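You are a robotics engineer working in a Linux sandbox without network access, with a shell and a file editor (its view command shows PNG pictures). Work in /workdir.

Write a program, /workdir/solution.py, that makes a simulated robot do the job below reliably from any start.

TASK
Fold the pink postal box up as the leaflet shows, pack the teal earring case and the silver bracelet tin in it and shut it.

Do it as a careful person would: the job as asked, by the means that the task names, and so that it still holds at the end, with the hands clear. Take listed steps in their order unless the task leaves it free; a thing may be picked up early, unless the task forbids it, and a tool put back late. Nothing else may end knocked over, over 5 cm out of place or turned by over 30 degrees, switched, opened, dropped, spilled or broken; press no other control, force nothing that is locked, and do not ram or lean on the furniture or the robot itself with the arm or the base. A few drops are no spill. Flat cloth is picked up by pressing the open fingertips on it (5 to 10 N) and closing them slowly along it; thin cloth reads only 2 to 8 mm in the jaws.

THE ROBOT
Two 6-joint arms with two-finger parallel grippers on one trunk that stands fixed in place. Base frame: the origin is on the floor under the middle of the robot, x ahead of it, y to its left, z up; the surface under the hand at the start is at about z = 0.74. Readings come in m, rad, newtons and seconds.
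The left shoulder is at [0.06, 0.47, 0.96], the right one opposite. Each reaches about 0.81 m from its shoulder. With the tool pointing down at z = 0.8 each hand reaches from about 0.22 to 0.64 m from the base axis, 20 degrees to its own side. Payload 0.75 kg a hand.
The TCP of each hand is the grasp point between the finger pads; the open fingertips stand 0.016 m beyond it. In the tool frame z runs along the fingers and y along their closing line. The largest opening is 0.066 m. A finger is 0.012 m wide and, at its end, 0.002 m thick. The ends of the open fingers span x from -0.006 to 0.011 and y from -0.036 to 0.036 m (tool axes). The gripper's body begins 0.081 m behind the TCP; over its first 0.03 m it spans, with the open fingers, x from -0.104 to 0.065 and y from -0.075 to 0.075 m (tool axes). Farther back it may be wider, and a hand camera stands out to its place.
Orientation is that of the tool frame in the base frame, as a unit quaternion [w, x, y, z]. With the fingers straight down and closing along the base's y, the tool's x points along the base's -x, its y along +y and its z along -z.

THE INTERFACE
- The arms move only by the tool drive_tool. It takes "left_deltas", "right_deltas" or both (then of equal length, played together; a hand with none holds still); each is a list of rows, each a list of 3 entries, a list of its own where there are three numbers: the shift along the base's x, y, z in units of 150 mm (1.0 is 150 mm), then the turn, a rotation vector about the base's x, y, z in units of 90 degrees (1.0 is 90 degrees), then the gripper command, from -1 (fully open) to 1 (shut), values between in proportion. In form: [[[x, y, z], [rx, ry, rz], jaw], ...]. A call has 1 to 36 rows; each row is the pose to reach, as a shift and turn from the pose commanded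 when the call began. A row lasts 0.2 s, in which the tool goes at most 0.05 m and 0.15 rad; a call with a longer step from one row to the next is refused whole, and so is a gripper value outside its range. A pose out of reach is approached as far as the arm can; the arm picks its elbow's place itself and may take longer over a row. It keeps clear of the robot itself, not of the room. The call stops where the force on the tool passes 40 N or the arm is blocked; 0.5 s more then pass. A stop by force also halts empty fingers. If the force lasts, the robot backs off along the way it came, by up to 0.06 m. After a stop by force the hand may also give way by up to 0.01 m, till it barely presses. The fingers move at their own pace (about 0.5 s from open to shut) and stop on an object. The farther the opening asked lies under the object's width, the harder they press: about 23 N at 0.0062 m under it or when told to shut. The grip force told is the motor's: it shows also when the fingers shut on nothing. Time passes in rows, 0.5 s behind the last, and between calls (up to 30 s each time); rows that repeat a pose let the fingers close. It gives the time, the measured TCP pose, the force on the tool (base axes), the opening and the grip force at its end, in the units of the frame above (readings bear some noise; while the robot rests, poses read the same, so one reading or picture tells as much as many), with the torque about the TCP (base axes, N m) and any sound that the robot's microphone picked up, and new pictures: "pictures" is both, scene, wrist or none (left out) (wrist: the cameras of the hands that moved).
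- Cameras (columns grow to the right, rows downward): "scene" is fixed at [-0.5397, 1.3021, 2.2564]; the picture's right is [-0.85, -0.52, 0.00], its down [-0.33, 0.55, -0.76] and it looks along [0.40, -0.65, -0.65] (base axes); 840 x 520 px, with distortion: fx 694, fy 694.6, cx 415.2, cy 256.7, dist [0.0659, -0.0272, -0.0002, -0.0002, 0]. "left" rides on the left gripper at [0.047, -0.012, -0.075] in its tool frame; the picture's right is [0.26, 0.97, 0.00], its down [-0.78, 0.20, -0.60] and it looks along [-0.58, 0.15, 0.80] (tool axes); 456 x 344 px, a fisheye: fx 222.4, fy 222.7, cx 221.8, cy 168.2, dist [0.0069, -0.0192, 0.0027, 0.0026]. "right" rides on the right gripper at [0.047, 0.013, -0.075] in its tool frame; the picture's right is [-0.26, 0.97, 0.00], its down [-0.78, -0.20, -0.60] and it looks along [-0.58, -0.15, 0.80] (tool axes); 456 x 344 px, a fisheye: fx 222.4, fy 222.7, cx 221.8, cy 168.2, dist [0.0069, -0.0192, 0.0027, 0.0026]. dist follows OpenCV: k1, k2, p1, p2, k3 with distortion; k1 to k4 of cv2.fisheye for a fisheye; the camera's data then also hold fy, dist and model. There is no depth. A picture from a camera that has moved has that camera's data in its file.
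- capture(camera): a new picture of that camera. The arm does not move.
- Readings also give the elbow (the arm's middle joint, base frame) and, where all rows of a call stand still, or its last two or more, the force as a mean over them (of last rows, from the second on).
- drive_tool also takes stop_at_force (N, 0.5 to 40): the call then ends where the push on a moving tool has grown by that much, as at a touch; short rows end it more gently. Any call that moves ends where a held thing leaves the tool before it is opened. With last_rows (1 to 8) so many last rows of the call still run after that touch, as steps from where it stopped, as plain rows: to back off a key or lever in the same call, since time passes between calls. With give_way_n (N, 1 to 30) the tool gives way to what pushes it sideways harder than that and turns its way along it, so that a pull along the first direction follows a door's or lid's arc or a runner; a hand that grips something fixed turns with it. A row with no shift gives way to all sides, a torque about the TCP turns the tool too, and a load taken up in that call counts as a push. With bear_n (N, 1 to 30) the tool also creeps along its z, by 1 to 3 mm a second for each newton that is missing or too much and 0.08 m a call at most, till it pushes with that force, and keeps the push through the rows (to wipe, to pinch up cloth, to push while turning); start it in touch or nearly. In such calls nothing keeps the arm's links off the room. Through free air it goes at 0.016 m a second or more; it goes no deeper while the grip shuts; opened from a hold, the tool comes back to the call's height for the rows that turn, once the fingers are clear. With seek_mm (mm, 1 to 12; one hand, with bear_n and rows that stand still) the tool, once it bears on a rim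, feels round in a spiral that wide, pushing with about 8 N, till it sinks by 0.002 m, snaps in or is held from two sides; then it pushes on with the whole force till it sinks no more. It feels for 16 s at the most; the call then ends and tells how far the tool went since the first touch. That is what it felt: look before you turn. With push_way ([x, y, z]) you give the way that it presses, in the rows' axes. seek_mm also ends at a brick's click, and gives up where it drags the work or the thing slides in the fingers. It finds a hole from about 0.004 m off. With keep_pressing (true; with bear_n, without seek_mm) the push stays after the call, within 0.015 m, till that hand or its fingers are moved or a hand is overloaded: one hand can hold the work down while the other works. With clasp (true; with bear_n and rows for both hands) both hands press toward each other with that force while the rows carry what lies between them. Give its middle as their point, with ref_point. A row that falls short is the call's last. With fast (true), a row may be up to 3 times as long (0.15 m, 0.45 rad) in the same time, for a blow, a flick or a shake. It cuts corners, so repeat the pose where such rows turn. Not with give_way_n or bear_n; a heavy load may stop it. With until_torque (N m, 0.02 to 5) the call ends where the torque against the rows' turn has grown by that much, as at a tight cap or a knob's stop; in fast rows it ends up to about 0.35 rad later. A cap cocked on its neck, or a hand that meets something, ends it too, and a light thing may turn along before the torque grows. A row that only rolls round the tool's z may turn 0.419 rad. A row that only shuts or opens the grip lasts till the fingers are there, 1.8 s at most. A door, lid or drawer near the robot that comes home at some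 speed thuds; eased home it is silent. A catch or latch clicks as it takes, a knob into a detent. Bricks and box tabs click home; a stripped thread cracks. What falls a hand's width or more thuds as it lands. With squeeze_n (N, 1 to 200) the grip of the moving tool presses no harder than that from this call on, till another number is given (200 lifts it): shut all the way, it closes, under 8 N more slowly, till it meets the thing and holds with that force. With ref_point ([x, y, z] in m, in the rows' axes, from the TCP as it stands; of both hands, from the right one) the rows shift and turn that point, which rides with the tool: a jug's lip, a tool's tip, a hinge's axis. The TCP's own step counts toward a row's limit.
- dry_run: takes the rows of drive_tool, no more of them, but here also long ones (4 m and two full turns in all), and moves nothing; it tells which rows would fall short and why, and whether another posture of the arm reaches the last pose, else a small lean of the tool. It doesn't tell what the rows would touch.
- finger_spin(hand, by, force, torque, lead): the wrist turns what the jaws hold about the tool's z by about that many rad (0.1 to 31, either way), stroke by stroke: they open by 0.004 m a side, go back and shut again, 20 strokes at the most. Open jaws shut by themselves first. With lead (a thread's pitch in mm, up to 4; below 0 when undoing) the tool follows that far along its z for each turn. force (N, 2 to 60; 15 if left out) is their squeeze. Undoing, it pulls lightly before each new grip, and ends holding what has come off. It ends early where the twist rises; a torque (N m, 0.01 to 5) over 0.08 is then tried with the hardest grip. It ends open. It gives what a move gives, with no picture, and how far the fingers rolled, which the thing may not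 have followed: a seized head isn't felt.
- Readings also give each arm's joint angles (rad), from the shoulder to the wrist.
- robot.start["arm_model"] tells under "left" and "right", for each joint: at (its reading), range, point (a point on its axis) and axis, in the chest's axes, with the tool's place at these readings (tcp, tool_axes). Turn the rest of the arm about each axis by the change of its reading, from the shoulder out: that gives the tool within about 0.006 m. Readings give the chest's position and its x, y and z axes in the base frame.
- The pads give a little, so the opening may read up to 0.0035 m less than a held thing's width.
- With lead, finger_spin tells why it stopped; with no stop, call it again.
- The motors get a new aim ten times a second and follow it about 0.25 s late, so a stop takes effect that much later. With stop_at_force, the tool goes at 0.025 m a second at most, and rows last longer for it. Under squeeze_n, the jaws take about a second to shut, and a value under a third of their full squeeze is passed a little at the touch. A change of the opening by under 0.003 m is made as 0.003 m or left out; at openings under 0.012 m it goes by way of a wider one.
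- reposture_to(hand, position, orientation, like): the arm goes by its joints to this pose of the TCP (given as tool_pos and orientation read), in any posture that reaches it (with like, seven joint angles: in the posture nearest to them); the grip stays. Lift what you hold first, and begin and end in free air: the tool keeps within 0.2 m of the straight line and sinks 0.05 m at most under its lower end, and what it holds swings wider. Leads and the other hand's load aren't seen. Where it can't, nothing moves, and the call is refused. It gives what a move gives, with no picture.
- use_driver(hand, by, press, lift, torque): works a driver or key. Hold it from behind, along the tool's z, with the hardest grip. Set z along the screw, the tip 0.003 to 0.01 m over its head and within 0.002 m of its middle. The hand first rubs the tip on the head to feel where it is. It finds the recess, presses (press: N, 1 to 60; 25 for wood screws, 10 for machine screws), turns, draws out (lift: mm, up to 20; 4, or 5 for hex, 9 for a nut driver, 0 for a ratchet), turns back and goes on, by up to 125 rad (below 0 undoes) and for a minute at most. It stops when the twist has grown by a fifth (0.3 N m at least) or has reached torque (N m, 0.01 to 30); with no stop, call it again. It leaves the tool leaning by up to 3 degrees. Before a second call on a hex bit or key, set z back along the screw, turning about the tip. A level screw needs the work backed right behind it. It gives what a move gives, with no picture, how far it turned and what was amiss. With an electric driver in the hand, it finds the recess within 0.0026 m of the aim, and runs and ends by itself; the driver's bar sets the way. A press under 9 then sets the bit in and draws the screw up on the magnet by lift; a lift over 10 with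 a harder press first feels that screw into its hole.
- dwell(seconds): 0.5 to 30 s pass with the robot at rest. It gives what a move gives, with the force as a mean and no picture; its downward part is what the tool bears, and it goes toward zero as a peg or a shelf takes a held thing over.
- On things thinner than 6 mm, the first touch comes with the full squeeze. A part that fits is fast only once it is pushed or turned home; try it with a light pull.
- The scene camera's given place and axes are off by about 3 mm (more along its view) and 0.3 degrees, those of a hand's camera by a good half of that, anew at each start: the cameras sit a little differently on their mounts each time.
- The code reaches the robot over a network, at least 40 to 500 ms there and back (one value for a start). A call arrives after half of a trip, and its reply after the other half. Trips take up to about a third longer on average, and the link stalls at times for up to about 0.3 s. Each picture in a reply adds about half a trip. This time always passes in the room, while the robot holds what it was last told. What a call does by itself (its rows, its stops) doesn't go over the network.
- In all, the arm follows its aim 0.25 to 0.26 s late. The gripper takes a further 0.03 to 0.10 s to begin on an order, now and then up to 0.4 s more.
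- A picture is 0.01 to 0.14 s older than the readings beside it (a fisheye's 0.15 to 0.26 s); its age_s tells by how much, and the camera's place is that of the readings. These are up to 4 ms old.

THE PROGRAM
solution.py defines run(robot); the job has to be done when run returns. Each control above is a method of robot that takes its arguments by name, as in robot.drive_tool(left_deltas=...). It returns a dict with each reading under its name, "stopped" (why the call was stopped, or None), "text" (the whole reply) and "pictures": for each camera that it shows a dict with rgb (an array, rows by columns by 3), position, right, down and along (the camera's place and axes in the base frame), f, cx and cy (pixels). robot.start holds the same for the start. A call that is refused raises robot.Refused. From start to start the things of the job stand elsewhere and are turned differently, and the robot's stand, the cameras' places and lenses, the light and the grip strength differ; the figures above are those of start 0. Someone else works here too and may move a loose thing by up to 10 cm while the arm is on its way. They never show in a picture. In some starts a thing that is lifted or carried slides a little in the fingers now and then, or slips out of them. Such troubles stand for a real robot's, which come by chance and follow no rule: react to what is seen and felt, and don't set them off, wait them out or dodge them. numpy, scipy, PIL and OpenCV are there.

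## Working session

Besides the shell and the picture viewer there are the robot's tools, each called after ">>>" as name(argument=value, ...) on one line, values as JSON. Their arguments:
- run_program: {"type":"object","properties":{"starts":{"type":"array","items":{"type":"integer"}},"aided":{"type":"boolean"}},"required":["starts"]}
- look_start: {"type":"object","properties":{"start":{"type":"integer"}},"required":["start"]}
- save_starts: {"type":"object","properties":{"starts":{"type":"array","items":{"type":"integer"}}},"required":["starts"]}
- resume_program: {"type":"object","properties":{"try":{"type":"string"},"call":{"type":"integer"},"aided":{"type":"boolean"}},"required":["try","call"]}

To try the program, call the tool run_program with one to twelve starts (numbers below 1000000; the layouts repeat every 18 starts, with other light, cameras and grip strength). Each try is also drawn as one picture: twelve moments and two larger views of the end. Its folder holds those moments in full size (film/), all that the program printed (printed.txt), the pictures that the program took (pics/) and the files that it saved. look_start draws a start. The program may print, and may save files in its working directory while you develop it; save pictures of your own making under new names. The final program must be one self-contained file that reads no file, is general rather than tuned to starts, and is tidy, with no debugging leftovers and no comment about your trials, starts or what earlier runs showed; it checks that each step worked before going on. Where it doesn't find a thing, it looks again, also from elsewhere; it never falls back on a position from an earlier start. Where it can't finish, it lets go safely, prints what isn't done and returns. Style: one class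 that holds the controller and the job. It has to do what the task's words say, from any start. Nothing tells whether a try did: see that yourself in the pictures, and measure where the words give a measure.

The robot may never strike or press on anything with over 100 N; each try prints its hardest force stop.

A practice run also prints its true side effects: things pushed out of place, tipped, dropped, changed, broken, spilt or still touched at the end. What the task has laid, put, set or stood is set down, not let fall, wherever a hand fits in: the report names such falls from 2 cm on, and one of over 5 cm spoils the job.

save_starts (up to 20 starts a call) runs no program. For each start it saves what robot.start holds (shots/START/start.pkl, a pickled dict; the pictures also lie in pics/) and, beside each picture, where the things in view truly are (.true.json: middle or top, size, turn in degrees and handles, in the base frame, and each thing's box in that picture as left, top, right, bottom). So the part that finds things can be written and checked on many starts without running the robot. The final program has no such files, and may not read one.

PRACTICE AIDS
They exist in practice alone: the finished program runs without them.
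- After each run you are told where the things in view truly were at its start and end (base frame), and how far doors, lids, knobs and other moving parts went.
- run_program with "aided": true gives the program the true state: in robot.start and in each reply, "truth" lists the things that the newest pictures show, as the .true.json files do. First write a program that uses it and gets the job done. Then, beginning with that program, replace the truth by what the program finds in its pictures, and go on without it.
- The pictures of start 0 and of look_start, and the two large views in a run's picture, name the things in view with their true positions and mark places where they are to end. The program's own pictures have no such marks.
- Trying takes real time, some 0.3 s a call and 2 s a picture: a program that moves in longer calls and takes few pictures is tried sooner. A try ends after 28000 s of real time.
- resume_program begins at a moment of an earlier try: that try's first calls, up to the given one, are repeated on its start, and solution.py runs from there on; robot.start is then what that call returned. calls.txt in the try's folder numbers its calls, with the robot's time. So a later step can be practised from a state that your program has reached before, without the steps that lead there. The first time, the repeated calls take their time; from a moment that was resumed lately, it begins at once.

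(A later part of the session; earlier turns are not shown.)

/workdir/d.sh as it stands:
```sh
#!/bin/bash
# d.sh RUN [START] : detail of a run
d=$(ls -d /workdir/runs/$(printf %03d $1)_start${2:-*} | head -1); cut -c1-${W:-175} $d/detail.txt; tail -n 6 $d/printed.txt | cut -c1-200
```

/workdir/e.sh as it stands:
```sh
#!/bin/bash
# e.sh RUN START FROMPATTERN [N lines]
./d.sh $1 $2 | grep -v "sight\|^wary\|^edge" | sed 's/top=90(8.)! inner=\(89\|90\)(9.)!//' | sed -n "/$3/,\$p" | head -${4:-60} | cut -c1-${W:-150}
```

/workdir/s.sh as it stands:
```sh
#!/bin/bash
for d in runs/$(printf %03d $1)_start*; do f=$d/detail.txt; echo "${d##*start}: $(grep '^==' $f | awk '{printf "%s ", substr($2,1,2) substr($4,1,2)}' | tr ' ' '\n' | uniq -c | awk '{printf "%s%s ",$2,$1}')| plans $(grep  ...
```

>>> run_program(starts=[54,55,56,57,59,61,63,65,67,69], aided=true)

```text
start 54: the program ran to its end; ended at 2377 s after 742 calls; force stops 0; side effects: none; picture: runs/102_start54/film.png
truly, at the start (base frame, m): pink postal box middle [0.348, 0.069, 0.741], turned 156.0 degrees; teal earring case middle [0.464, -0.347, 0.757], turned 91.0 degrees; pink postal box inside top [0.347, 0.067, 0.743], turned 156.0 degrees; silver bracelet tin middle [0.375, -0.34, 0.757], turned 85.0 degrees; pink postal box left lid wing middle [0.368, -0.137, 0.741], turned to 0.0 degrees (shut 90.0, open 0.0); pink postal box lid flap middle [0.242, -0.166, 0.741], turned to -0.0 degrees (shut 90.0, open 0.0); grey order pad middle [0.419, -0.344, 0.744], turned 85.0 degrees; pink postal box back wall middle [0.311, -0.014, 0.741], turned to -0.0 degrees (shut 90.0, open 0.0); pink postal box left side middle [0.453, 0.021, 0.741], turned to -0.0 degrees (shut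 90.0, open 0.0); pink postal box lid middle [0.275, -0.092, 0.741], turned to -0.0 degrees (shut 90.0, open 0.0); pink postal box left back ear middle [0.417, -0.059, 0.741], turned to 0.0 degrees (shut 90.0, open 0.0); pink postal box front wall middle [0.385, 0.151, 0.741], turned to -0.0 degrees (shut 90.0, open 0.0); pink postal box right side middle [0.243, 0.116, 0.741], turned to -0.0 degrees (shut 90.0, open 0.0); pink postal box right back ear middle [0.207, 0.036, 0.741], turned to 0.0 degrees (shut 90.0, open 0.0); pink postal box wall top middle [0.399, 0.181, 0.741], turned to -0.0 degrees (shut 90.0, open 0.0); pink postal box left front ear middle [0.489, 0.101, 0.741], turned to -0.0 degrees (shut 90.0, open 0.0)
truly, at the end (base frame, m): pink postal box inside top [0.333, 0.058, 0.743], turned -151.0 degrees; grey order pad middle [0.419, -0.344, 0.744], turned 85.0 degrees; pink postal box wall top middle [0.304, 0.11, 0.8], turned to 80.3 degrees (shut 90.0, open 0.0); pink postal box front wall middle [0.302, 0.113, 0.771], turned to 89.6 degrees (shut 90.0, open 0.0); pink postal box inner wall middle [0.306, 0.107, 0.772], turned to 98.9 degrees (shut 90.0, open 0.0); pink postal box lid flap middle [0.308, 0.103, 0.769], turned to 84.5 degrees (shut 90.0, open 0.0)
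truly, parts that move: pink postal box left lid wing turns from 90 (shut) to 0 (open) degrees: 0 at the start, 0 to 166.3 on the way, 93.7 at the end; pink postal box lid flap turns from 90 (shut) to 0 (open) degrees: -0 at the start, -0.9 to 109.4 on the way, 84.5 at the end; pink postal box back wall turns from 90 (shut) to 0 (open) degrees: -0 at the start, -0.7 to 90.4 on the way, 88 at the end; pink postal box left side turns from 90 (shut) to 0 (open) degrees: -0 at the start, -0 to 158.2 on the way, 89.9 at the end; pink postal box lid turns from 90 (shut) to 0 (open) degrees: -0 at the start, -1.1 to 95.4 on the way, 95.3 at the end; pink postal box left back ear turns from 90 (shut) to 0 (open) degrees: 0 at the start, -68.4 to 154.4 on the way, 89.5 at the end; pink postal box front wall turns from 90 (shut) to 0 (open) degrees: -0 at the start, -0.4 to 90.5 on the way, 89.6 at the end; pink postal box right side turns from 90 (shut) to 0 (open) degrees: -0 at the start, -0 to 154.8 on the way, 89.9 at the end
lifting the inner wall: no way for the hands to get at the box
lifting the inner wall: no way for the hands to get at the box
lifting the inner wall: no way for the hands to get at the box
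The box is folded, packed and shut.

start 55: the program ran to its end; ended at 1524 s after 477 calls; force stops 0; side effects: none; picture: runs/102_start55/film.png
truly, at the start (base frame, m): pink postal box middle [0.433, 0.057, 0.741], turned -162.0 degrees; teal earring case middle [0.404, -0.387, 0.757], turned 26.0 degrees; pink postal box inside top [0.433, 0.056, 0.743], turned -162.0 degrees; silver bracelet tin middle [0.373, -0.303, 0.757], turned 20.0 degrees; pink postal box right side middle [0.323, 0.022, 0.741], turned to -0.0 degrees (shut 90.0, open 0.0); pink postal box right front ear middle [0.296, 0.105, 0.741], turned to -0.0 degrees (shut 90.0, open 0.0); pink postal box right back ear middle [0.349, -0.061, 0.741], turned to 0.0 degrees (shut 90.0, open 0.0); pink postal box front wall middle [0.405, 0.144, 0.741], turned to -0.0 degrees (shut 90.0, open 0.0); pink postal box back wall middle [0.46, -0.029, 0.741], turned to -0.0 degrees (shut 90.0, open 0.0); pink postal box wall top middle [0.395, 0.175, 0.741], turned to -0.0 degrees (shut 90.0, open 0.0); pink postal box inner wall middle [0.386, 0.205, 0.741], turned to -0.0 degrees (shut 90.0, open 0.0); grey order pad middle [0.388, -0.345, 0.744], turned 20.0 degrees; pink postal box right lid wing middle [0.389, -0.145, 0.741], turned to 0.0 degrees (shut 90.0, open 0.0); pink postal box lid middle [0.486, -0.111, 0.741], turned to -0.0 degrees (shut 90.0, open 0.0); pink postal box left side middle [0.543, 0.092, 0.741], turned to -0.0 degrees (shut 90.0, open 0.0); pink postal box left front ear middle [0.516, 0.176, 0.741], turned to -0.0 degrees (shut 90.0, open 0.0)
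truly, at the end (base frame, m): pink postal box inside top [0.332, 0.066, 0.743], turned -144.0 degrees; grey order pad middle [0.388, -0.345, 0.744], turned 20.0 degrees; pink postal box wall top middle [0.296, 0.114, 0.8], turned to 82.9 degrees (shut 90.0, open 0.0); pink postal box front wall middle [0.294, 0.117, 0.771], turned to 89.6 degrees (shut 90.0, open 0.0); pink postal box inner wall middle [0.299, 0.111, 0.772], turned to 96.4 degrees (shut 90.0, open 0.0); pink postal box lid flap middle [0.301, 0.107, 0.769], turned to 84.6 degrees (shut 90.0, open 0.0)
truly, parts that move: pink postal box right side turns from 90 (shut) to 0 (open) degrees: -0 at the start, -0 to 152.5 on the way, 89.8 at the end; pink postal box right front ear turns from 90 (shut) to 0 (open) degrees: -0 at the start, -49.4 to 147.4 on the way, 89.6 at the end; pink postal box right back ear turns from 90 (shut) to 0 (open) degrees: 0 at the start, -49.3 to 152.6 on the way, 89.5 at the end; pink postal box front wall turns from 90 (shut) to 0 (open) degrees: -0 at the start, -0.1 to 90.5 on the way, 89.6 at the end; pink postal box back wall turns from 90 (shut) to 0 (open) degrees: -0 at the start, -0.7 to 90.5 on the way, 88 at the end; pink postal box wall top turns from 90 (shut) to 0 (open) degrees: -0 at the start, -0 to 97.1 on the way, 82.9 at the end; pink postal box inner wall turns from 90 (shut) to 0 (open) degrees: -0 at the start, -0 to 109.9 on the way, 96.4 at the end; pink postal box right lid wing turns from 90 (shut) to 0 (open) degrees: 0 at the start, 0 to 164.6 on the way, 95 at the end
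The box is folded, packed and shut.

start 56: the program ran to its end; ended at 1235 s after 392 calls; force stops 0; side effects: post box right back ear is still touched; post box left back ear is still touched; picture: runs/102_start56/film.png
truly, at the start (base frame, m): pink postal box middle [0.432, 0.089, 0.741], turned -164.0 degrees; teal earring case middle [0.324, -0.427, 0.757], turned -34.0 degrees; pink postal box inside top [0.432, 0.087, 0.743], turned -164.0 degrees; silver bracelet tin middle [0.381, -0.358, 0.757], turned -40.0 degrees; grey order pad middle [0.353, -0.392, 0.744], turned -40.0 degrees; pink postal box right side middle [0.321, 0.057, 0.741], turned to -0.0 degrees (shut 90.0, open 0.0); pink postal box right back ear middle [0.345, -0.027, 0.741], turned to 0.0 degrees (shut 90.0, open 0.0); pink postal box right front ear middle [0.297, 0.141, 0.741], turned to -0.0 degrees (shut 90.0, open 0.0); pink postal box right lid wing middle [0.382, -0.112, 0.741], turned to 0.0 degrees (shut 90.0, open 0.0); pink postal box back wall middle [0.457, 0.001, 0.741], turned to -0.0 degrees (shut 90.0, open 0.0); pink postal box front wall middle [0.407, 0.176, 0.741], turned to -0.0 degrees (shut 90.0, open 0.0); pink postal box wall top middle [0.398, 0.207, 0.741], turned to -0.0 degrees (shut 90.0, open 0.0); pink postal box lid middle [0.48, -0.081, 0.741], turned to -0.0 degrees (shut 90.0, open 0.0); pink postal box inner wall middle [0.389, 0.238, 0.741], turned to -0.0 degrees (shut 90.0, open 0.0); pink postal box lid flap middle [0.503, -0.158, 0.741], turned to -0.0 degrees (shut 90.0, open 0.0); pink postal box left side middle [0.543, 0.121, 0.741], turned to -0.0 degrees (shut 90.0, open 0.0)
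truly, at the end (base frame, m): pink postal box middle [0.249, 0.096, 0.748], turned 90.0 degrees; teal earring case middle [0.324, -0.427, 0.757], turned -34.0 degrees; pink postal box inside top [0.247, 0.096, 0.749], turned 90.0 degrees; silver bracelet tin middle [0.381, -0.358, 0.757], turned -40.0 degrees; grey order pad middle [0.353, -0.392, 0.744], turned -40.0 degrees; pink postal box right front ear middle [0.295, 0.155, 0.797], turned to 88.0 degrees (shut 90.0, open 0.0); pink postal box right side middle [0.24, 0.184, 0.776], turned to 85.9 degrees (shut 90.0, open 0.0); pink postal box inner wall middle [0.339, 0.095, 0.854], turned to -6.9 degrees (shut 90.0, open 0.0); pink postal box wall top middle [0.335, 0.095, 0.823], turned to 28.4 degrees (shut 90.0, open 0.0); pink postal box right back ear middle [0.184, 0.155, 0.759], turned to 90.1 degrees (shut 90.0, open 0.0); pink postal box front wall middle [0.321, 0.095, 0.794], turned to 42.4 degrees (shut 90.0, open 0.0)
truly, parts that move: pink postal box right side turns from 90 (shut) to 0 (open) degrees: -0 at the start, -0 to 151.9 on the way, 85.9 at the end; pink postal box right back ear turns from 90 (shut) to 0 (open) degrees: 0 at the start, -47.2 to 156.2 on the way, 90.1 at the end; pink postal box right front ear turns from 90 (shut) to 0 (open) degrees: -0 at the start, -47.3 to 153.9 on the way, 88 at the end; pink postal box right lid wing turns from 90 (shut) to 0 (open) degrees: 0 at the start, 0 to 0.4 on the way, 0.4 at the end; pink postal box back wall turns from 90 (shut) to 0 (open) degrees: -0 at the start, -80.6 to 1.6 on the way, -47.2 at the end; pink postal box front wall turns from 90 (shut) to 0 (open) degrees: -0 at the start, -0.1 to 90.7 on the way, 42.4 at the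 end; pink postal box wall top turns from 90 (shut) to 0 (open) degrees: -0 at the start, -0 to 73.9 on the way, 28.4 at the end; pink postal box lid turns from 90 (shut) to 0 (open) degrees: -0 at the start, -3.6 to 1 on the way, -1.1 at the end
turning an ear in: the hand does not get to its place
looking at the box: the box cannot be made out
looking at the box: the box cannot be made out
looking at the box: the box cannot be made out
Given up: the box cannot be made out. Not done: locking the inner wall, raising a wing, raising a wing, raising the flap, raising the back wall, packing the earring case, packing the bracelet tin, shutting the lid

start 57: the program ran to its end; ended at 1694 s after 529 calls; force stops 0; side effects: none; picture: runs/102_start57/film.png
truly, at the start (base frame, m): pink postal box middle [0.387, 0.05, 0.741], turned 160.0 degrees; teal earring case middle [0.39, -0.355, 0.757], turned 170.0 degrees; pink postal box inside top [0.387, 0.048, 0.743], turned 160.0 degrees; silver bracelet tin middle [0.365, -0.441, 0.757], turned 164.0 degrees; grey order pad middle [0.378, -0.398, 0.744], turned 164.0 degrees; pink postal box back wall middle [0.356, -0.035, 0.741], turned to -0.0 degrees (shut 90.0, open 0.0); pink postal box right side middle [0.279, 0.09, 0.741], turned to -0.0 degrees (shut 90.0, open 0.0); pink postal box right back ear middle [0.248, 0.008, 0.741], turned to 0.0 degrees (shut 90.0, open 0.0); pink postal box lid middle [0.326, -0.116, 0.741], turned to -0.0 degrees (shut 90.0, open 0.0); pink postal box front wall middle [0.419, 0.135, 0.741], turned to -0.0 degrees (shut 90.0, open 0.0); pink postal box left side middle [0.496, 0.009, 0.741], turned to -0.0 degrees (shut 90.0, open 0.0); pink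 postal box left back ear middle [0.465, -0.073, 0.741], turned to 0.0 degrees (shut 90.0, open 0.0); pink postal box right lid wing middle [0.229, -0.083, 0.741], turned to 0.0 degrees (shut 90.0, open 0.0); pink postal box lid flap middle [0.298, -0.191, 0.741], turned to -0.0 degrees (shut 90.0, open 0.0); pink postal box right front ear middle [0.309, 0.172, 0.741], turned to -0.0 degrees (shut 90.0, open 0.0); pink postal box wall top middle [0.43, 0.165, 0.741], turned to -0.0 degrees (shut 90.0, open 0.0)
truly, at the end (base frame, m): pink postal box middle [0.345, -0.059, 0.741], turned -30.0 degrees; pink postal box inside top [0.346, -0.058, 0.743], turned -30.0 degrees; grey order pad middle [0.378, -0.398, 0.744], turned 164.0 degrees; pink postal box wall top middle [0.316, -0.11, 0.8], turned to 84.1 degrees (shut 90.0, open 0.0); pink postal box front wall middle [0.314, -0.113, 0.771], turned to 89.5 degrees (shut 90.0, open 0.0); pink postal box inner wall middle [0.318, -0.106, 0.772], turned to 95.1 degrees (shut 90.0, open 0.0)
truly, parts that move: pink postal box back wall turns from 90 (shut) to 0 (open) degrees: -0 at the start, -0.7 to 90.5 on the way, 88 at the end; pink postal box right side turns from 90 (shut) to 0 (open) degrees: -0 at the start, -0 to 148.9 on the way, 89.9 at the end; pink postal box right back ear turns from 90 (shut) to 0 (open) degrees: 0 at the start, -35.6 to 155 on the way, 89.5 at the end; pink postal box lid turns from 90 (shut) to 0 (open) degrees: -0 at the start, -0.3 to 95.3 on the way, 95.2 at the end; pink postal box front wall turns from 90 (shut) to 0 (open) degrees: -0 at the start, -0 to 90.5 on the way, 89.5 at the end; pink postal box left side turns from 90 (shut) to 0 (open) degrees: -0 at the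 start, -0 to 153.5 on the way, 89.8 at the end; pink postal box left back ear turns from 90 (shut) to 0 (open) degrees: 0 at the start, -53.4 to 152.7 on the way, 89.5 at the end; pink postal box right lid wing turns from 90 (shut) to 0 (open) degrees: 0 at the start, 0 to 170.6 on the way, 97.9 at the end
The box is folded, packed and shut.

start 59: the program ran to its end; ended at 1523 s after 501 calls; force stops 0; side effects: none; picture: runs/102_start59/film.png
truly, at the start (base frame, m): pink postal box middle [0.413, 0.028, 0.741], turned 175.0 degrees; teal earring case middle [0.457, -0.371, 0.757], turned 115.0 degrees; pink postal box inside top [0.413, 0.026, 0.743], turned 175.0 degrees; silver bracelet tin middle [0.371, -0.4, 0.757], turned 109.0 degrees; pink postal box right side middle [0.298, 0.038, 0.741], turned to -0.0 degrees (shut 90.0, open 0.0); pink postal box right front ear middle [0.306, 0.126, 0.741], turned to -0.0 degrees (shut 90.0, open 0.0); pink postal box front wall middle [0.421, 0.118, 0.741], turned to -0.0 degrees (shut 90.0, open 0.0); pink postal box wall top middle [0.424, 0.151, 0.741], turned to -0.0 degrees (shut 90.0, open 0.0); pink postal box inner wall middle [0.427, 0.182, 0.741], turned to -0.0 degrees (shut 90.0, open 0.0); pink postal box right back ear middle [0.29, -0.049, 0.741], turned to 0.0 degrees (shut 90.0, open 0.0); pink postal box back wall middle [0.405, -0.062, 0.741], turned to -0.0 degrees (shut 90.0, open 0.0); pink postal box left side middle [0.528, 0.018, 0.741], turned to -0.0 degrees (shut 90.0, open 0.0); pink postal box left front ear middle [0.536, 0.105, 0.741], turned to -0.0 degrees (shut 90.0, open 0.0); pink postal box left back ear middle [0.52, -0.07, 0.741],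 turned to 0.0 degrees (shut 90.0, open 0.0); pink postal box right lid wing middle [0.294, -0.141, 0.741], turned to 0.0 degrees (shut 90.0, open 0.0); pink postal box lid middle [0.397, -0.148, 0.741], turned to -0.0 degrees (shut 90.0, open 0.0)
truly, at the end (base frame, m): pink postal box inside top [0.392, 0.041, 0.743], turned -153.0 degrees; grey order pad middle [0.413, -0.381, 0.744], turned 110.0 degrees; pink postal box wall top middle [0.365, 0.095, 0.8], turned to 82.4 degrees (shut 90.0, open 0.0); pink postal box left front ear middle [0.416, 0.121, 0.771], turned to 89.6 degrees (shut 90.0, open 0.0)
truly, parts that move: pink postal box right side turns from 90 (shut) to 0 (open) degrees: -0 at the start, -0 to 151.7 on the way, 89.8 at the end; pink postal box right front ear turns from 90 (shut) to 0 (open) degrees: -0 at the start, -46.6 to 153.8 on the way, 89.6 at the end; pink postal box front wall turns from 90 (shut) to 0 (open) degrees: -0 at the start, -0 to 90.5 on the way, 89.6 at the end; pink postal box wall top turns from 90 (shut) to 0 (open) degrees: -0 at the start, -0 to 97.2 on the way, 82.4 at the end; pink postal box inner wall turns from 90 (shut) to 0 (open) degrees: -0 at the start, -0 to 109.4 on the way, 96.9 at the end; pink postal box right back ear turns from 90 (shut) to 0 (open) degrees: 0 at the start, -46.5 to 155.5 on the way, 89.5 at the end; pink postal box back wall turns from 90 (shut) to 0 (open) degrees: -0 at the start, -0.6 to 90.4 on the way, 88 at the end; pink postal box left side turns from 90 (shut) to 0 (open) degrees: -0 at the start, -0 to 145.5 on the way, 89.8 at the end
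The box is folded, packed and shut.

start 61: the program ran to its end; ended at 1543 s after 511 calls; force stops 0; side effects: none; picture: runs/102_start61/film.png
truly, at the start (base frame, m): pink postal box middle [0.384, 0.035, 0.741], turned 152.0 degrees; teal earring case middle [0.444, -0.355, 0.757], turned 113.0 degrees; pink postal box inside top [0.383, 0.034, 0.743], turned 152.0 degrees; silver bracelet tin middle [0.358, -0.382, 0.757], turned 107.0 degrees; pink postal box back wall middle [0.341, -0.045, 0.741], turned to -0.0 degrees (shut 90.0, open 0.0); pink postal box right back ear middle [0.241, 0.012, 0.741], turned to 0.0 degrees (shut 90.0, open 0.0); pink postal box right side middle [0.282, 0.09, 0.741], turned to -0.0 degrees (shut 90.0, open 0.0); pink postal box lid middle [0.301, -0.12, 0.741], turned to -0.0 degrees (shut 90.0, open 0.0); pink postal box left back ear middle [0.444, -0.097, 0.741], turned to 0.0 degrees (shut 90.0, open 0.0); pink postal box left side middle [0.486, -0.019, 0.741], turned to -0.0 degrees (shut 90.0, open 0.0); grey order pad middle [0.401, -0.369, 0.744], turned 107.0 degrees; pink postal box front wall middle [0.427, 0.115, 0.741], turned to -0.0 degrees (shut 90.0, open 0.0); pink postal box right lid wing middle [0.209, -0.074, 0.741], turned to 0.0 degrees (shut 90.0, open 0.0); pink postal box left lid wing middle [0.39, -0.171, 0.741], turned to 0.0 degrees (shut 90.0, open 0.0); pink postal box right front ear middle [0.323, 0.167, 0.741], turned to -0.0 degrees (shut 90.0, open 0.0); pink postal box wall top middle [0.442, 0.144, 0.741], turned to -0.0 degrees (shut 90.0, open 0.0)
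truly, at the end (base frame, m): pink postal box inside top [0.338, -0.059, 0.743], turned -27.0 degrees; grey order pad middle [0.406, -0.366, 0.744], turned 107.0 degrees; pink postal box wall top middle [0.31, -0.112, 0.8], turned to 84.3 degrees (shut 90.0, open 0.0); pink postal box front wall middle [0.309, -0.115, 0.771], turned to 89.6 degrees (shut 90.0, open 0.0); pink postal box inner wall middle [0.312, -0.109, 0.772], turned to 95.5 degrees (shut 90.0, open 0.0); pink postal box lid flap middle [0.314, -0.105, 0.769], turned to 84.0 degrees (shut 90.0, open 0.0)
truly, parts that move: pink postal box back wall turns from 90 (shut) to 0 (open) degrees: -0 at the start, -0.5 to 90.5 on the way, 88 at the end; pink postal box right back ear turns from 90 (shut) to 0 (open) degrees: 0 at the start, -40.1 to 154.3 on the way, 89.5 at the end; pink postal box right side turns from 90 (shut) to 0 (open) degrees: -0 at the start, -0 to 149.8 on the way, 89.8 at the end; pink postal box lid turns from 90 (shut) to 0 (open) degrees: -0 at the start, -0.2 to 95.3 on the way, 95.2 at the end; pink postal box left back ear turns from 90 (shut) to 0 (open) degrees: 0 at the start, -70.5 to 155.1 on the way, 89.5 at the end; pink postal box left side turns from 90 (shut) to 0 (open) degrees: -0 at the start, -0 to 158.7 on the way, 89.9 at the end; pink postal box front wall turns from 90 (shut) to 0 (open) degrees: -0 at the start, -0.2 to 90.5 on the way, 89.6 at the end; pink postal box right lid wing turns from 90 (shut) to 0 (open) degrees: 0 at the start, 0 to 171.4 on the way, 97.7 at the end
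The box is folded, packed and shut.

start 63: the program ran to its end; ended at 1397 s after 480 calls; force stops 0; side effects: none; picture: runs/102_start63/film.png
truly, at the start (base frame, m): pink postal box middle [0.408, 0.032, 0.741], turned 143.0 degrees; teal earring case middle [0.507, -0.364, 0.757], turned 69.0 degrees; pink postal box inside top [0.407, 0.031, 0.743], turned 143.0 degrees; silver bracelet tin middle [0.427, -0.322, 0.757], turned 63.0 degrees; pink postal box right side middle [0.315, 0.101, 0.741], turned to -0.0 degrees (shut 90.0, open 0.0); pink postal box right back ear middle [0.263, 0.03, 0.741], turned to 0.0 degrees (shut 90.0, open 0.0); pink postal box back wall middle [0.354, -0.041, 0.741], turned to -0.0 degrees (shut 90.0, open 0.0); grey order pad middle [0.467, -0.343, 0.744], turned 63.0 degrees; pink postal box right front ear middle [0.367, 0.171, 0.741], turned to -0.0 degrees (shut 90.0, open 0.0); pink postal box front wall middle [0.462, 0.105, 0.741], turned to -0.0 degrees (shut 90.0, open 0.0); pink postal box wall top middle [0.481, 0.131, 0.741], turned to -0.0 degrees (shut 90.0, open 0.0); pink postal box right lid wing middle [0.219, -0.051, 0.741], turned to 0.0 degrees (shut 90.0, open 0.0); pink postal box lid middle [0.303, -0.11, 0.741], turned to -0.0 degrees (shut 90.0, open 0.0); pink postal box left side middle [0.501, -0.037, 0.741], turned to -0.0 degrees (shut 90.0, open 0.0); pink postal box left lid wing middle [0.384, -0.173, 0.741], turned to 0.0 degrees (shut 90.0, open 0.0); pink postal box left back ear middle [0.448, -0.107, 0.741], turned to 0.0 degrees (shut 90.0, open 0.0)
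truly, at the end (base frame, m): pink postal box inside top [0.346, 0.076, 0.743], turned -146.0 degrees; grey order pad middle [0.467, -0.343, 0.744], turned 63.0 degrees; pink postal box wall top middle [0.312, 0.126, 0.8], turned to 82.2 degrees (shut 90.0, open 0.0); pink postal box front wall middle [0.31, 0.129, 0.771], turned to 89.6 degrees (shut 90.0, open 0.0); pink postal box inner wall middle [0.314, 0.123, 0.772], turned to 97.0 degrees (shut 90.0, open 0.0); pink postal box lid flap middle [0.317, 0.119, 0.768], turned to 84.5 degrees (shut 90.0, open 0.0); pink postal box left side middle [0.416, 0.126, 0.771], turned to 90.4 degrees (shut 90.0, open 0.0); pink postal box left lid wing middle [0.414, 0.118, 0.775], turned to 95.7 degrees (shut 90.0, open 0.0)
truly, parts that move: pink postal box right side turns from 90 (shut) to 0 (open) degrees: -0 at the start, -0 to 151.2 on the way, 89.9 at the end; pink postal box right back ear turns from 90 (shut) to 0 (open) degrees: 0 at the start, -44.7 to 155.5 on the way, 89.5 at the end; pink postal box back wall turns from 90 (shut) to 0 (open) degrees: -0 at the start, -0.6 to 90.5 on the way, 88 at the end; pink postal box right front ear turns from 90 (shut) to 0 (open) degrees: -0 at the start, -44.7 to 156.7 on the way, 89.6 at the end; pink postal box front wall turns from 90 (shut) to 0 (open) degrees: -0 at the start, -0.1 to 90.5 on the way, 89.6 at the end; pink postal box wall top turns from 90 (shut) to 0 (open) degrees: -0 at the start, -0 to 98.4 on the way, 82.2 at the end; pink postal box right lid wing turns from 90 (shut) to 0 (open) degrees: 0 at the start, 0 to 164.8 on the way, 94.8 at the end; pink postal box lid turns from 90 (shut) to 0 (open) degrees: -0 at the start, -0.6 to 95.4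 on the way, 95.3 at the end
The box is folded, packed and shut.

start 65: the program ran to its end; ended at 1620 s after 558 calls; force stops 1, the hardest at 40 N; side effects: none; picture: runs/102_start65/film.png
truly, at the start (base frame, m): pink postal box middle [0.357, 0.195, 0.741], turned -153.0 degrees; teal earring case middle [0.619, -0.093, 0.757], turned -139.0 degrees; pink postal box inside top [0.357, 0.194, 0.743], turned -153.0 degrees; silver bracelet tin middle [0.67, -0.167, 0.757], turned -145.0 degrees; pink postal box right side middle [0.254, 0.143, 0.741], turned to -0.0 degrees (shut 90.0, open 0.0); pink postal box back wall middle [0.398, 0.115, 0.741], turned to -0.0 degrees (shut 90.0, open 0.0); pink postal box right back ear middle [0.294, 0.065, 0.741], turned to 0.0 degrees (shut 90.0, open 0.0); pink postal box front wall middle [0.315, 0.276, 0.741], turned to -0.0 degrees (shut 90.0, open 0.0); pink postal box right front ear middle [0.214, 0.221, 0.741], turned to -0.0 degrees (shut 90.0, open 0.0); pink postal box wall top middle [0.301, 0.305, 0.741], turned to -0.0 degrees (shut 90.0, open 0.0); pink postal box lid middle [0.437, 0.039, 0.741], turned to -0.0 degrees (shut 90.0, open 0.0); pink postal box left side middle [0.46, 0.248, 0.741], turned to -0.0 degrees (shut 90.0, open 0.0); pink postal box right lid wing middle [0.347, -0.011, 0.741], turned to 0.0 degrees (shut 90.0, open 0.0); pink postal box left back ear middle [0.499, 0.17, 0.741], turned to 0.0 degrees (shut 90.0, open 0.0); pink postal box inner wall middle [0.286, 0.334, 0.741], turned to -0.0 degrees (shut 90.0, open 0.0); pink postal box left front ear middle [0.42, 0.326, 0.741], turned to -0.0 degrees (shut 90.0, open 0.0)
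truly, at the end (base frame, m): pink postal box inside top [0.405, 0.03, 0.743], turned -138.0 degrees; leaflet middle [0.65, 0.416, 0.873], turned -32.0 degrees
truly, parts that move: pink postal box right side turns from 90 (shut) to 0 (open) degrees: -0 at the start, -0 to 154.6 on the way, 89.9 at the end; pink postal box back wall turns from 90 (shut) to 0 (open) degrees: -0 at the start, -0.6 to 90.5 on the way, 88 at the end; pink postal box right back ear turns from 90 (shut) to 0 (open) degrees: 0 at the start, -56.6 to 154.9 on the way, 89.5 at the end; pink postal box front wall turns from 90 (shut) to 0 (open) degrees: -0 at the start, -0.9 to 90.5 on the way, 89.7 at the end; pink postal box right front ear turns from 90 (shut) to 0 (open) degrees: -0 at the start, -56.7 to 155 on the way, 89.6 at the end; pink postal box wall top turns from 90 (shut) to 0 (open) degrees: -0 at the start, -0.9 to 80.2 on the way, 75.2 at the end; pink postal box lid turns from 90 (shut) to 0 (open) degrees: -0 at the start, -0.5 to 95.4 on the way, 95.2 at the end; pink postal box left side turns from 90 (shut) to 0 (open) degrees: -0 at the start, -0 to 154 on the way, 90.8 at the end
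locking the inner wall: stopped in row 2 (right hand): the force on the tool passed its limit at 40 N (the readings are from after the stop); the commanded pose is now the measured one
The box is folded, packed and shut.

start 67: the program ran to its end; ended at 1763 s after 561 calls; force stops 0; side effects: none; picture: runs/102_start67/film.png
truly, at the start (base frame, m): pink postal box middle [0.318, 0.14, 0.741], turned -131.0 degrees; teal earring case middle [0.663, -0.146, 0.757], turned 71.0 degrees; pink postal box inside top [0.32, 0.139, 0.743], turned -131.0 degrees; silver bracelet tin middle [0.581, -0.108, 0.757], turned 65.0 degrees; pink postal box left side middle [0.394, 0.228, 0.741], turned to -0.0 degrees (shut 90.0, open 0.0); pink postal box left front ear middle [0.327, 0.285, 0.741], turned to -0.0 degrees (shut 90.0, open 0.0); pink postal box left back ear middle [0.46, 0.17, 0.741], turned to 0.0 degrees (shut 90.0, open 0.0); pink postal box front wall middle [0.25, 0.199, 0.741], turned to -0.0 degrees (shut 90.0, open 0.0); pink postal box back wall middle [0.387, 0.081, 0.741], turned to -0.0 degrees (shut 90.0, open 0.0); pink postal box wall top middle [0.225, 0.221, 0.741], turned to -0.0 degrees (shut 90.0, open 0.0); pink postal box inner wall middle [0.201, 0.241, 0.741], turned to -0.0 degrees (shut 90.0, open 0.0); pink postal box left lid wing middle [0.521, 0.101, 0.741], turned to 0.0 degrees (shut 90.0, open 0.0); pink postal box right side middle [0.243, 0.053, 0.741], turned to -0.0 degrees (shut 90.0, open 0.0); leaflet middle [0.638, 0.293, 0.873], turned -57.0 degrees; pink postal box lid middle [0.452, 0.025, 0.741], turned to -0.0 degrees (shut 90.0, open 0.0); pink postal box right front ear middle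 [0.177, 0.11, 0.741], turned to -0.0 degrees (shut 90.0, open 0.0)
truly, at the end (base frame, m): leaflet middle [0.638, 0.293, 0.873], turned -57.0 degrees
truly, parts that move: pink postal box left side turns from 90 (shut) to 0 (open) degrees: -0 at the start, -0 to 154.1 on the way, 89.8 at the end; pink postal box left front ear turns from 90 (shut) to 0 (open) degrees: -0 at the start, -55.2 to 151.8 on the way, 89.6 at the end; pink postal box left back ear turns from 90 (shut) to 0 (open) degrees: 0 at the start, -55.2 to 153.2 on the way, 89.6 at the end; pink postal box front wall turns from 90 (shut) to 0 (open) degrees: -0 at the start, -0.1 to 90.4 on the way, 89.6 at the end; pink postal box back wall turns from 90 (shut) to 0 (open) degrees: -0 at the start, -0.8 to 90.5 on the way, 88 at the end; pink postal box wall top turns from 90 (shut) to 0 (open) degrees: -0 at the start, -0 to 97.9 on the way, 81.5 at the end; pink postal box inner wall turns from 90 (shut) to 0 (open) degrees: -0 at the start, -0 to 110.7 on the way, 97.7 at the end; pink postal box left lid wing turns from 90 (shut) to 0 (open) degrees: 0 at the start, 0 to 170.3 on the way, 98.7 at the end
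The box is folded, packed and shut.

start 69: the program ran to its end; ended at 1542 s after 527 calls; force stops 0; side effects: none; picture: runs/102_start69/film.png
truly, at the start (base frame, m): pink postal box middle [0.323, 0.171, 0.741], turned -121.0 degrees; teal earring case middle [0.662, -0.156, 0.757], turned 74.0 degrees; pink postal box inside top [0.325, 0.17, 0.743], turned -121.0 degrees; silver bracelet tin middle [0.579, -0.122, 0.757], turned 68.0 degrees; pink postal box front wall middle [0.245, 0.218, 0.741], turned to -0.0 degrees (shut 90.0, open 0.0); pink postal box back wall middle [0.401, 0.125, 0.741], turned to -0.0 degrees (shut 90.0, open 0.0); pink postal box wall top middle [0.218, 0.234, 0.741], turned to -0.0 degrees (shut 90.0, open 0.0); pink postal box right side middle [0.264, 0.072, 0.741], turned to -0.0 degrees (shut 90.0, open 0.0); pink postal box left side middle [0.383, 0.271, 0.741], turned to -0.0 degrees (shut 90.0, open 0.0); pink postal box right front ear middle [0.189, 0.117, 0.741], turned to -0.0 degrees (shut 90.0, open 0.0); pink postal box left front ear middle [0.307, 0.315, 0.741], turned to -0.0 degrees (shut 90.0, open 0.0); pink postal box inner wall middle [0.19, 0.251, 0.741], turned to -0.0 degrees (shut 90.0, open 0.0); pink postal box right back ear middle [0.34, 0.027, 0.741], turned to 0.0 degrees (shut 90.0, open 0.0); pink postal box left back ear middle [0.458, 0.226, 0.741], turned to 0.0 degrees (shut 90.0, open 0.0); pink postal box lid middle [0.475, 0.081, 0.741], turned to -0.0 degrees (shut 90.0, open 0.0); pink postal box right lid wing middle [0.425, -0.009, 0.741], turned to 0.0 degrees (shut 90.0, open 0.0)
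truly, at the end (base frame, m): pink postal box middle [0.33, 0.127, 0.741], turned -137.0 degrees; pink postal box inside top [0.331, 0.126, 0.743], turned -137.0 degrees; pink postal box wall top middle [0.29, 0.17, 0.8], turned to 85.5 degrees (shut 90.0, open 0.0); pink postal box front wall middle [0.288, 0.172, 0.771], turned to 89.6 degrees (shut 90.0, open 0.0); pink postal box left side middle [0.393, 0.187, 0.771], turned to 89.8 degrees (shut 90.0, open 0.0); pink postal box left lid wing middle [0.392, 0.178, 0.775], turned to 94.7 degrees (shut 90.0, open 0.0); pink postal box lid flap middle [0.295, 0.164, 0.768], turned to 83.3 degrees (shut 90.0, open 0.0); pink postal box lid middle [0.335, 0.122, 0.796], turned to 95.3 degrees (shut 90.0, open 0.0)
truly, parts that move: pink postal box front wall turns from 90 (shut) to 0 (open) degrees: -0 at the start, -0.1 to 90.5 on the way, 89.6 at the end; pink postal box back wall turns from 90 (shut) to 0 (open) degrees: -0 at the start, -0.6 to 90.5 on the way, 88 at the end; pink postal box wall top turns from 90 (shut) to 0 (open) degrees: -0 at the start, -0 to 98.8 on the way, 85.5 at the end; pink postal box right side turns from 90 (shut) to 0 (open) degrees: -0 at the start, -0 to 156.5 on the way, 89.8 at the end; pink postal box left side turns from 90 (shut) to 0 (open) degrees: -0 at the start, -0 to 153.1 on the way, 89.8 at the end; pink postal box right front ear turns from 90 (shut) to 0 (open) degrees: -0 at the start, -62.8 to 156.5 on the way, 89.6 at the end; pink postal box left front ear turns from 90 (shut) to 0 (open) degrees: -0 at the start, -51.6 to 150.9 on the way, 89.6 at the end; pink postal box inner wall turns from 90 (shut) to 0 (open) degrees: -0 at the start, -0 to 110.6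 on the way, 94.8 at the end
The box is folded, packed and shut.
```

```bash
cd /workdir; ./s.sh 102; ./e.sh 102 56 "== turning" 150
```

```text
54: rasi2 tuea4 liin4 loin1 rawi2 rafl1 raba2 paea1 pabr1 shli1 | plans 3.9 19.2 13.0 15.0 9.3 3.3 3.6 | slides 24 | END 742 t 2376.8 real 1536
55: rasi2 tuea4 liin1 loin1 rawi2 rafl1 raba1 paea1 pabr1 shli1 | plans | slides 4 | END 477 t 1523.7 real 890
56: rasi2 tuea5 liin1 loin1 | plans 5.5 | slides 5 | END 392 t 1234.9 real 1040
57: rasi2 tuea4 liin1 loin1 rawi2 rafl1 raba1 paea1 pabr1 shli1 | plans 4.0 | slides 10 | END 529 t 1694.2 real 1101
59: rasi2 tuea4 liin1 loin1 rawi2 rafl1 raba1 paea1 pabr1 shli1 | plans 3.9 | slides 8 | END 501 t 1522.9 real 1096
61: rasi2 tuea4 liin1 loin1 rawi2 rafl1 raba1 paea1 pabr1 shli1 | plans | slides 9 | END 511 t 1542.7 real 1100
63: rasi2 tuea4 liin1 loin1 rawi2 rafl1 raba1 paea1 pabr1 shli1 | plans 4.8 | slides 6 | END 480 t 1397.2 real 900
65: rasi2 tuea4 liin1 loin2 rawi2 rafl1 raba1 paea1 pabr1 shli1 | plans 5.4 | slides 11 | END 558 t 1619.8 real 1073
67: rasi2 tuea4 liin1 loin1 rawi2 rafl1 raba1 paea1 pabr1 shli1 | plans 3.7 | slides 12 | END 561 t 1763.0 real 1092
69: rasi2 tuea4 liin1 loin1 rawi2 rafl1 raba1 paea1 pabr1 shli1 | plans 4.5 3.1 | slides 8 | END 527 t 1542.0 real 1036
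== turning an ear in #83 t=304 real=195
slide #83 left 0.0 by -0.02,-0.00,12
  look #85 l sh 0.86 n 116 err -10,1,-1,-1.6 
  inspect #95  sh 0.95 n 391 err -4,3,0,-0.6 
plan left 1.1 at 0.42,0.08,159
  stroke 0,0,16,1 hold -25,29 z 0.3,-0.5,-0.8
  look #96 r sh 0.87 n 102 err -5,4,0,-0.7 
  look #100 l sh 0.90 n 37 err -4,2,-0,-1.2 
  inspect #115  sh 0.88 n 476 err -5,2,0,-0.8 eB+=91(91)
== turning an ear in #115 t=404 real=259
plan left 0.2 at 0.42,0.08,159
  stroke 0,0,8,1 hold -50,29 z -0.1,-0.4,-0.9
  look #116 r sh 0.89 n 97 err -5,2,-0,-1.1 
  look #121 l sh 0.70 n 37 err -3,1,-0,-1.1 
  inspect #135  sh 0.87 n 316 err -5,3,0,-0.5 eF+=90(87)
== turning an ear in #135 t=458 real=292
slide #135 left 0.0 by -0.00,-0.06,0
  look #137 l sh 0.91 n 143 err -4,1,1,-0.6 
  inspect #145  sh 0.86 n 409 err -5,2,0,-0.6 
plan right 2.8 at 0.42,0.02,157
  stroke 0,0,8,-1 hold 50,-30 z -0.1,-0.2,-1.0
  look #146 l sh 0.74 n 66 err -4,2,1,-0.5 
  look #149 r sh 0.89 n 81 err -4,1,0,-0.6 
RECOVER 152 None []
off #155 right 1 [ 0.9  0.6  4.1  4.3  4.5 11.1 10.9  1.3  1.   1.1  5.1  5.5  8.1 15.1 12.1  2.1  2.   2. ]
off #156 left 1 [ 3.5  0.8  9.6  1.3  1.1  1.   1.   1.   1.4 10.6 13.3  2.6  2.5  2.5  2.8  2.2  2.9 13.2]
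  inspect #164  sh 0.89 n 392 err -5,2,0,-0.9 eF+=88(79)! eB-=-33(-34)
== turning an ear in #164 t=536 real=354
plan right 5.5 at 0.42,0.01,157
  stroke 0,0,8,-1 hold 50,0 z -0.1,0.2,-1.0
  look #167 l sh 0.89 n 95 err -4,3,1,-0.8 
  look #172 r sh 0.88 n 90 err -4,1,0,-0.4 
  inspect #186  sh 0.82 n 475 err -5,3,0,-0.6 eF+=86(79)! eB-=87(89)
== turning an ear in #186 t=608 real=413
slide #186 left 0.0 by -0.00,-0.00,36
  look #189 l sh 0.85 n 123 err -9,3,-0,-1.4 
  inspect #198  sh 0.84 n 439 err -2,4,0,-0.6 eF+=85(79)!
plan left 0.9 at 0.42,0.01,192
  stroke 0,0,8,-1 hold 50,30 z -0.2,0.0,-1.0
  look #200 r sh 0.91 n 88 err 1,5,-1,-1.0 
  look #205 l sh 0.87 n 135 err -3,3,-0,-0.7 
  inspect #220  sh 0.81 n 528 err -1,5,0,-0.7 eF-=91(88)
== lifting the inner wall #220 t=720 real=477
plan left 0.1 at 0.42,0.01,192
  stroke -8,10,0,1 hold -6,31 z -0.2,0.0,-1.0
  look #221 r sh 0.87 n 109 err -2,6,-0,-1.1 
  look #225 l sh 0.53 n 57 err -1,4,-0,-0.8 
other #225 0.51 0 [-0.003  0.001]
  look #232 l sh 0.66 n 34 err -2,2,0,-0.4 top=13(5)! inner=13(15)
  inspect #239  sh 0.95 n 346 err -2,4,0,-0.6 top=10(5)! inner=10(15)! eF-=92(88)
== locking the inner wall #239 t=769 real=504
slide #239 left 0.0 by -0.04,0.06,12
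  look #241 l sh 0.88 n 137 err -3,4,-0,-1.0 
  inspect #251  sh 0.81 n 394 err -1,5,0,-0.7 top=11(5)! inner=11(15)! eF-=92(88)
plan left 1.3 at 0.38,0.07,203
  stroke -30,0,-20,1 hold -0,34 z -0.1,-0.6,-0.8
  look #252 r sh 0.94 n 160 err -1,5,-0,-0.6 
  look #257 l sh 0.78 n 172 err -1,4,-2,-0.7 
  stroke 0 hold 56,-59 z -0.4,-0.1,-0.9
  look #281 r sh 0.96 n 143 err -4,4,-1,-0.4 
  inspect #327  sh 0.16 n 53 err 139,21,0,77.6 front=90(67)! top=11(16)! inner=11(-48)! back=0(-80)! lid=-0(-4) eF+=81(88)! eF-=92(89) w-=-0(-4)
  inspect #332  sh 0.16 n 41 err 37,17,0,72.4 front=82(42)! top=49(28)! inner=49(-7)! back=-0(-47)! lid=-0(-4) eF+=82(88)! eF-=91(89) w-=-0(-4)
  inspect #336  sh 0.38 n 158 err 4,10,0,-4.0 front=44(42) top=12(28)! inner=12(-7)! back=-0(-47)! eF+=81(88)! eF-=92(89)
RECOVER 336 None []
off #338 right 0 [0.2 0.5 3.  4.  4.8 1.1 1.  1.  1.  1.  2.1 5.  6.3 2.2 2.  2.  2.  2. ]
off #339 left 0 [0.  0.5 1.  1.  1.  1.  1.  1.  1.  1.  2.  2.  2.  2.  2.  2.  2.  2. ]
  inspect #348  sh 0.06 n 24 err 63,20,0,69.4 front=113(42)! top=93(28)! inner=93(-7)! back=0(-47)! s+=90(86) s-=88(91)
  inspect #353  sh 0.34 n 66 err 121,29,0,89.8 front=78(42)! top=84(28)! inner=84(-7)! back=-0(-47)! s+=90(86)
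  inspect #359  sh 0.55 n 38 err 67,30,0,-89.9 front=-9(42)! top=7(28)! inner=7(-7)! back=0(-47)! eF+=81(88)! eF-=92(89)
RECOVER 359 None []
off #361 right 1 [0.7 0.5 1.  1.  1.  1.  1.  1.  1.  1.  2.  2.  2.  2.  2.  2.  2.  2. ]
off #362 left 1 [3.  0.6 4.  1.  1.  1.  1.  1.  4.  4.  2.3 2.  2.  2.  2.  2.  2.7 5. ]
  inspect #369  sh 0.15 n 82 err 22,-72,0,-137.9 front=17(42)! top=42(28)! inner=42(-7)! back=0(-47)! eF+=81(88)! eF-=91(89)
  inspect #374  sh 0.17 n 57 err -53,20,0,-79.9 front=111(42)! top=43(28)! inner=43(-7)! back=-0(-47)! eF+=81(88)! eF-=92(89)
  inspect #378  sh 0.15 n 30 err -25,-156,0,-17.9 front=-20(42)! top=13(28)! inner=13(-7)! back=-0(-47)! eF+=81(88)! eF-=92(89)
RECOVER 378 None []
off #380 right 0 [ 0.   0.5  1.   1.8  9.3  4.6  1.   1.   1.   1.   2.   5.5 18.   4.5  2.   2.   2.   2. ]
off #381 left 0 [0.  0.5 1.  1.  1.  1.  1.  1.  5.  1.2 2.  2.  2.  2.  2.  2.  5.7 2. ]
RECOVER 384 None []
off #386 right 0 [0.2 0.5 1.1 4.  4.1 1.3 1.  1.  1.  1.  2.  2.  2.9 2.  2.  2.  2.  2. ]
off #387 left 0 [0.  0.5 1.  1.  1.  1.  1.  1.  1.  1.  2.  2.  2.  2.  2.  2.  2.  2. ]
END 392 t 1234.9 real 1040
turning an ear in: the hand does not get to its place
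looking at the box: the box cannot be made out
looking at the box: the box cannot be made out
looking at the box: the box cannot be made out
Given up: the box cannot be made out. Not done: locking the inner wall, raising a wing, raising a wing, raising the flap, raising the back wall, packi
```

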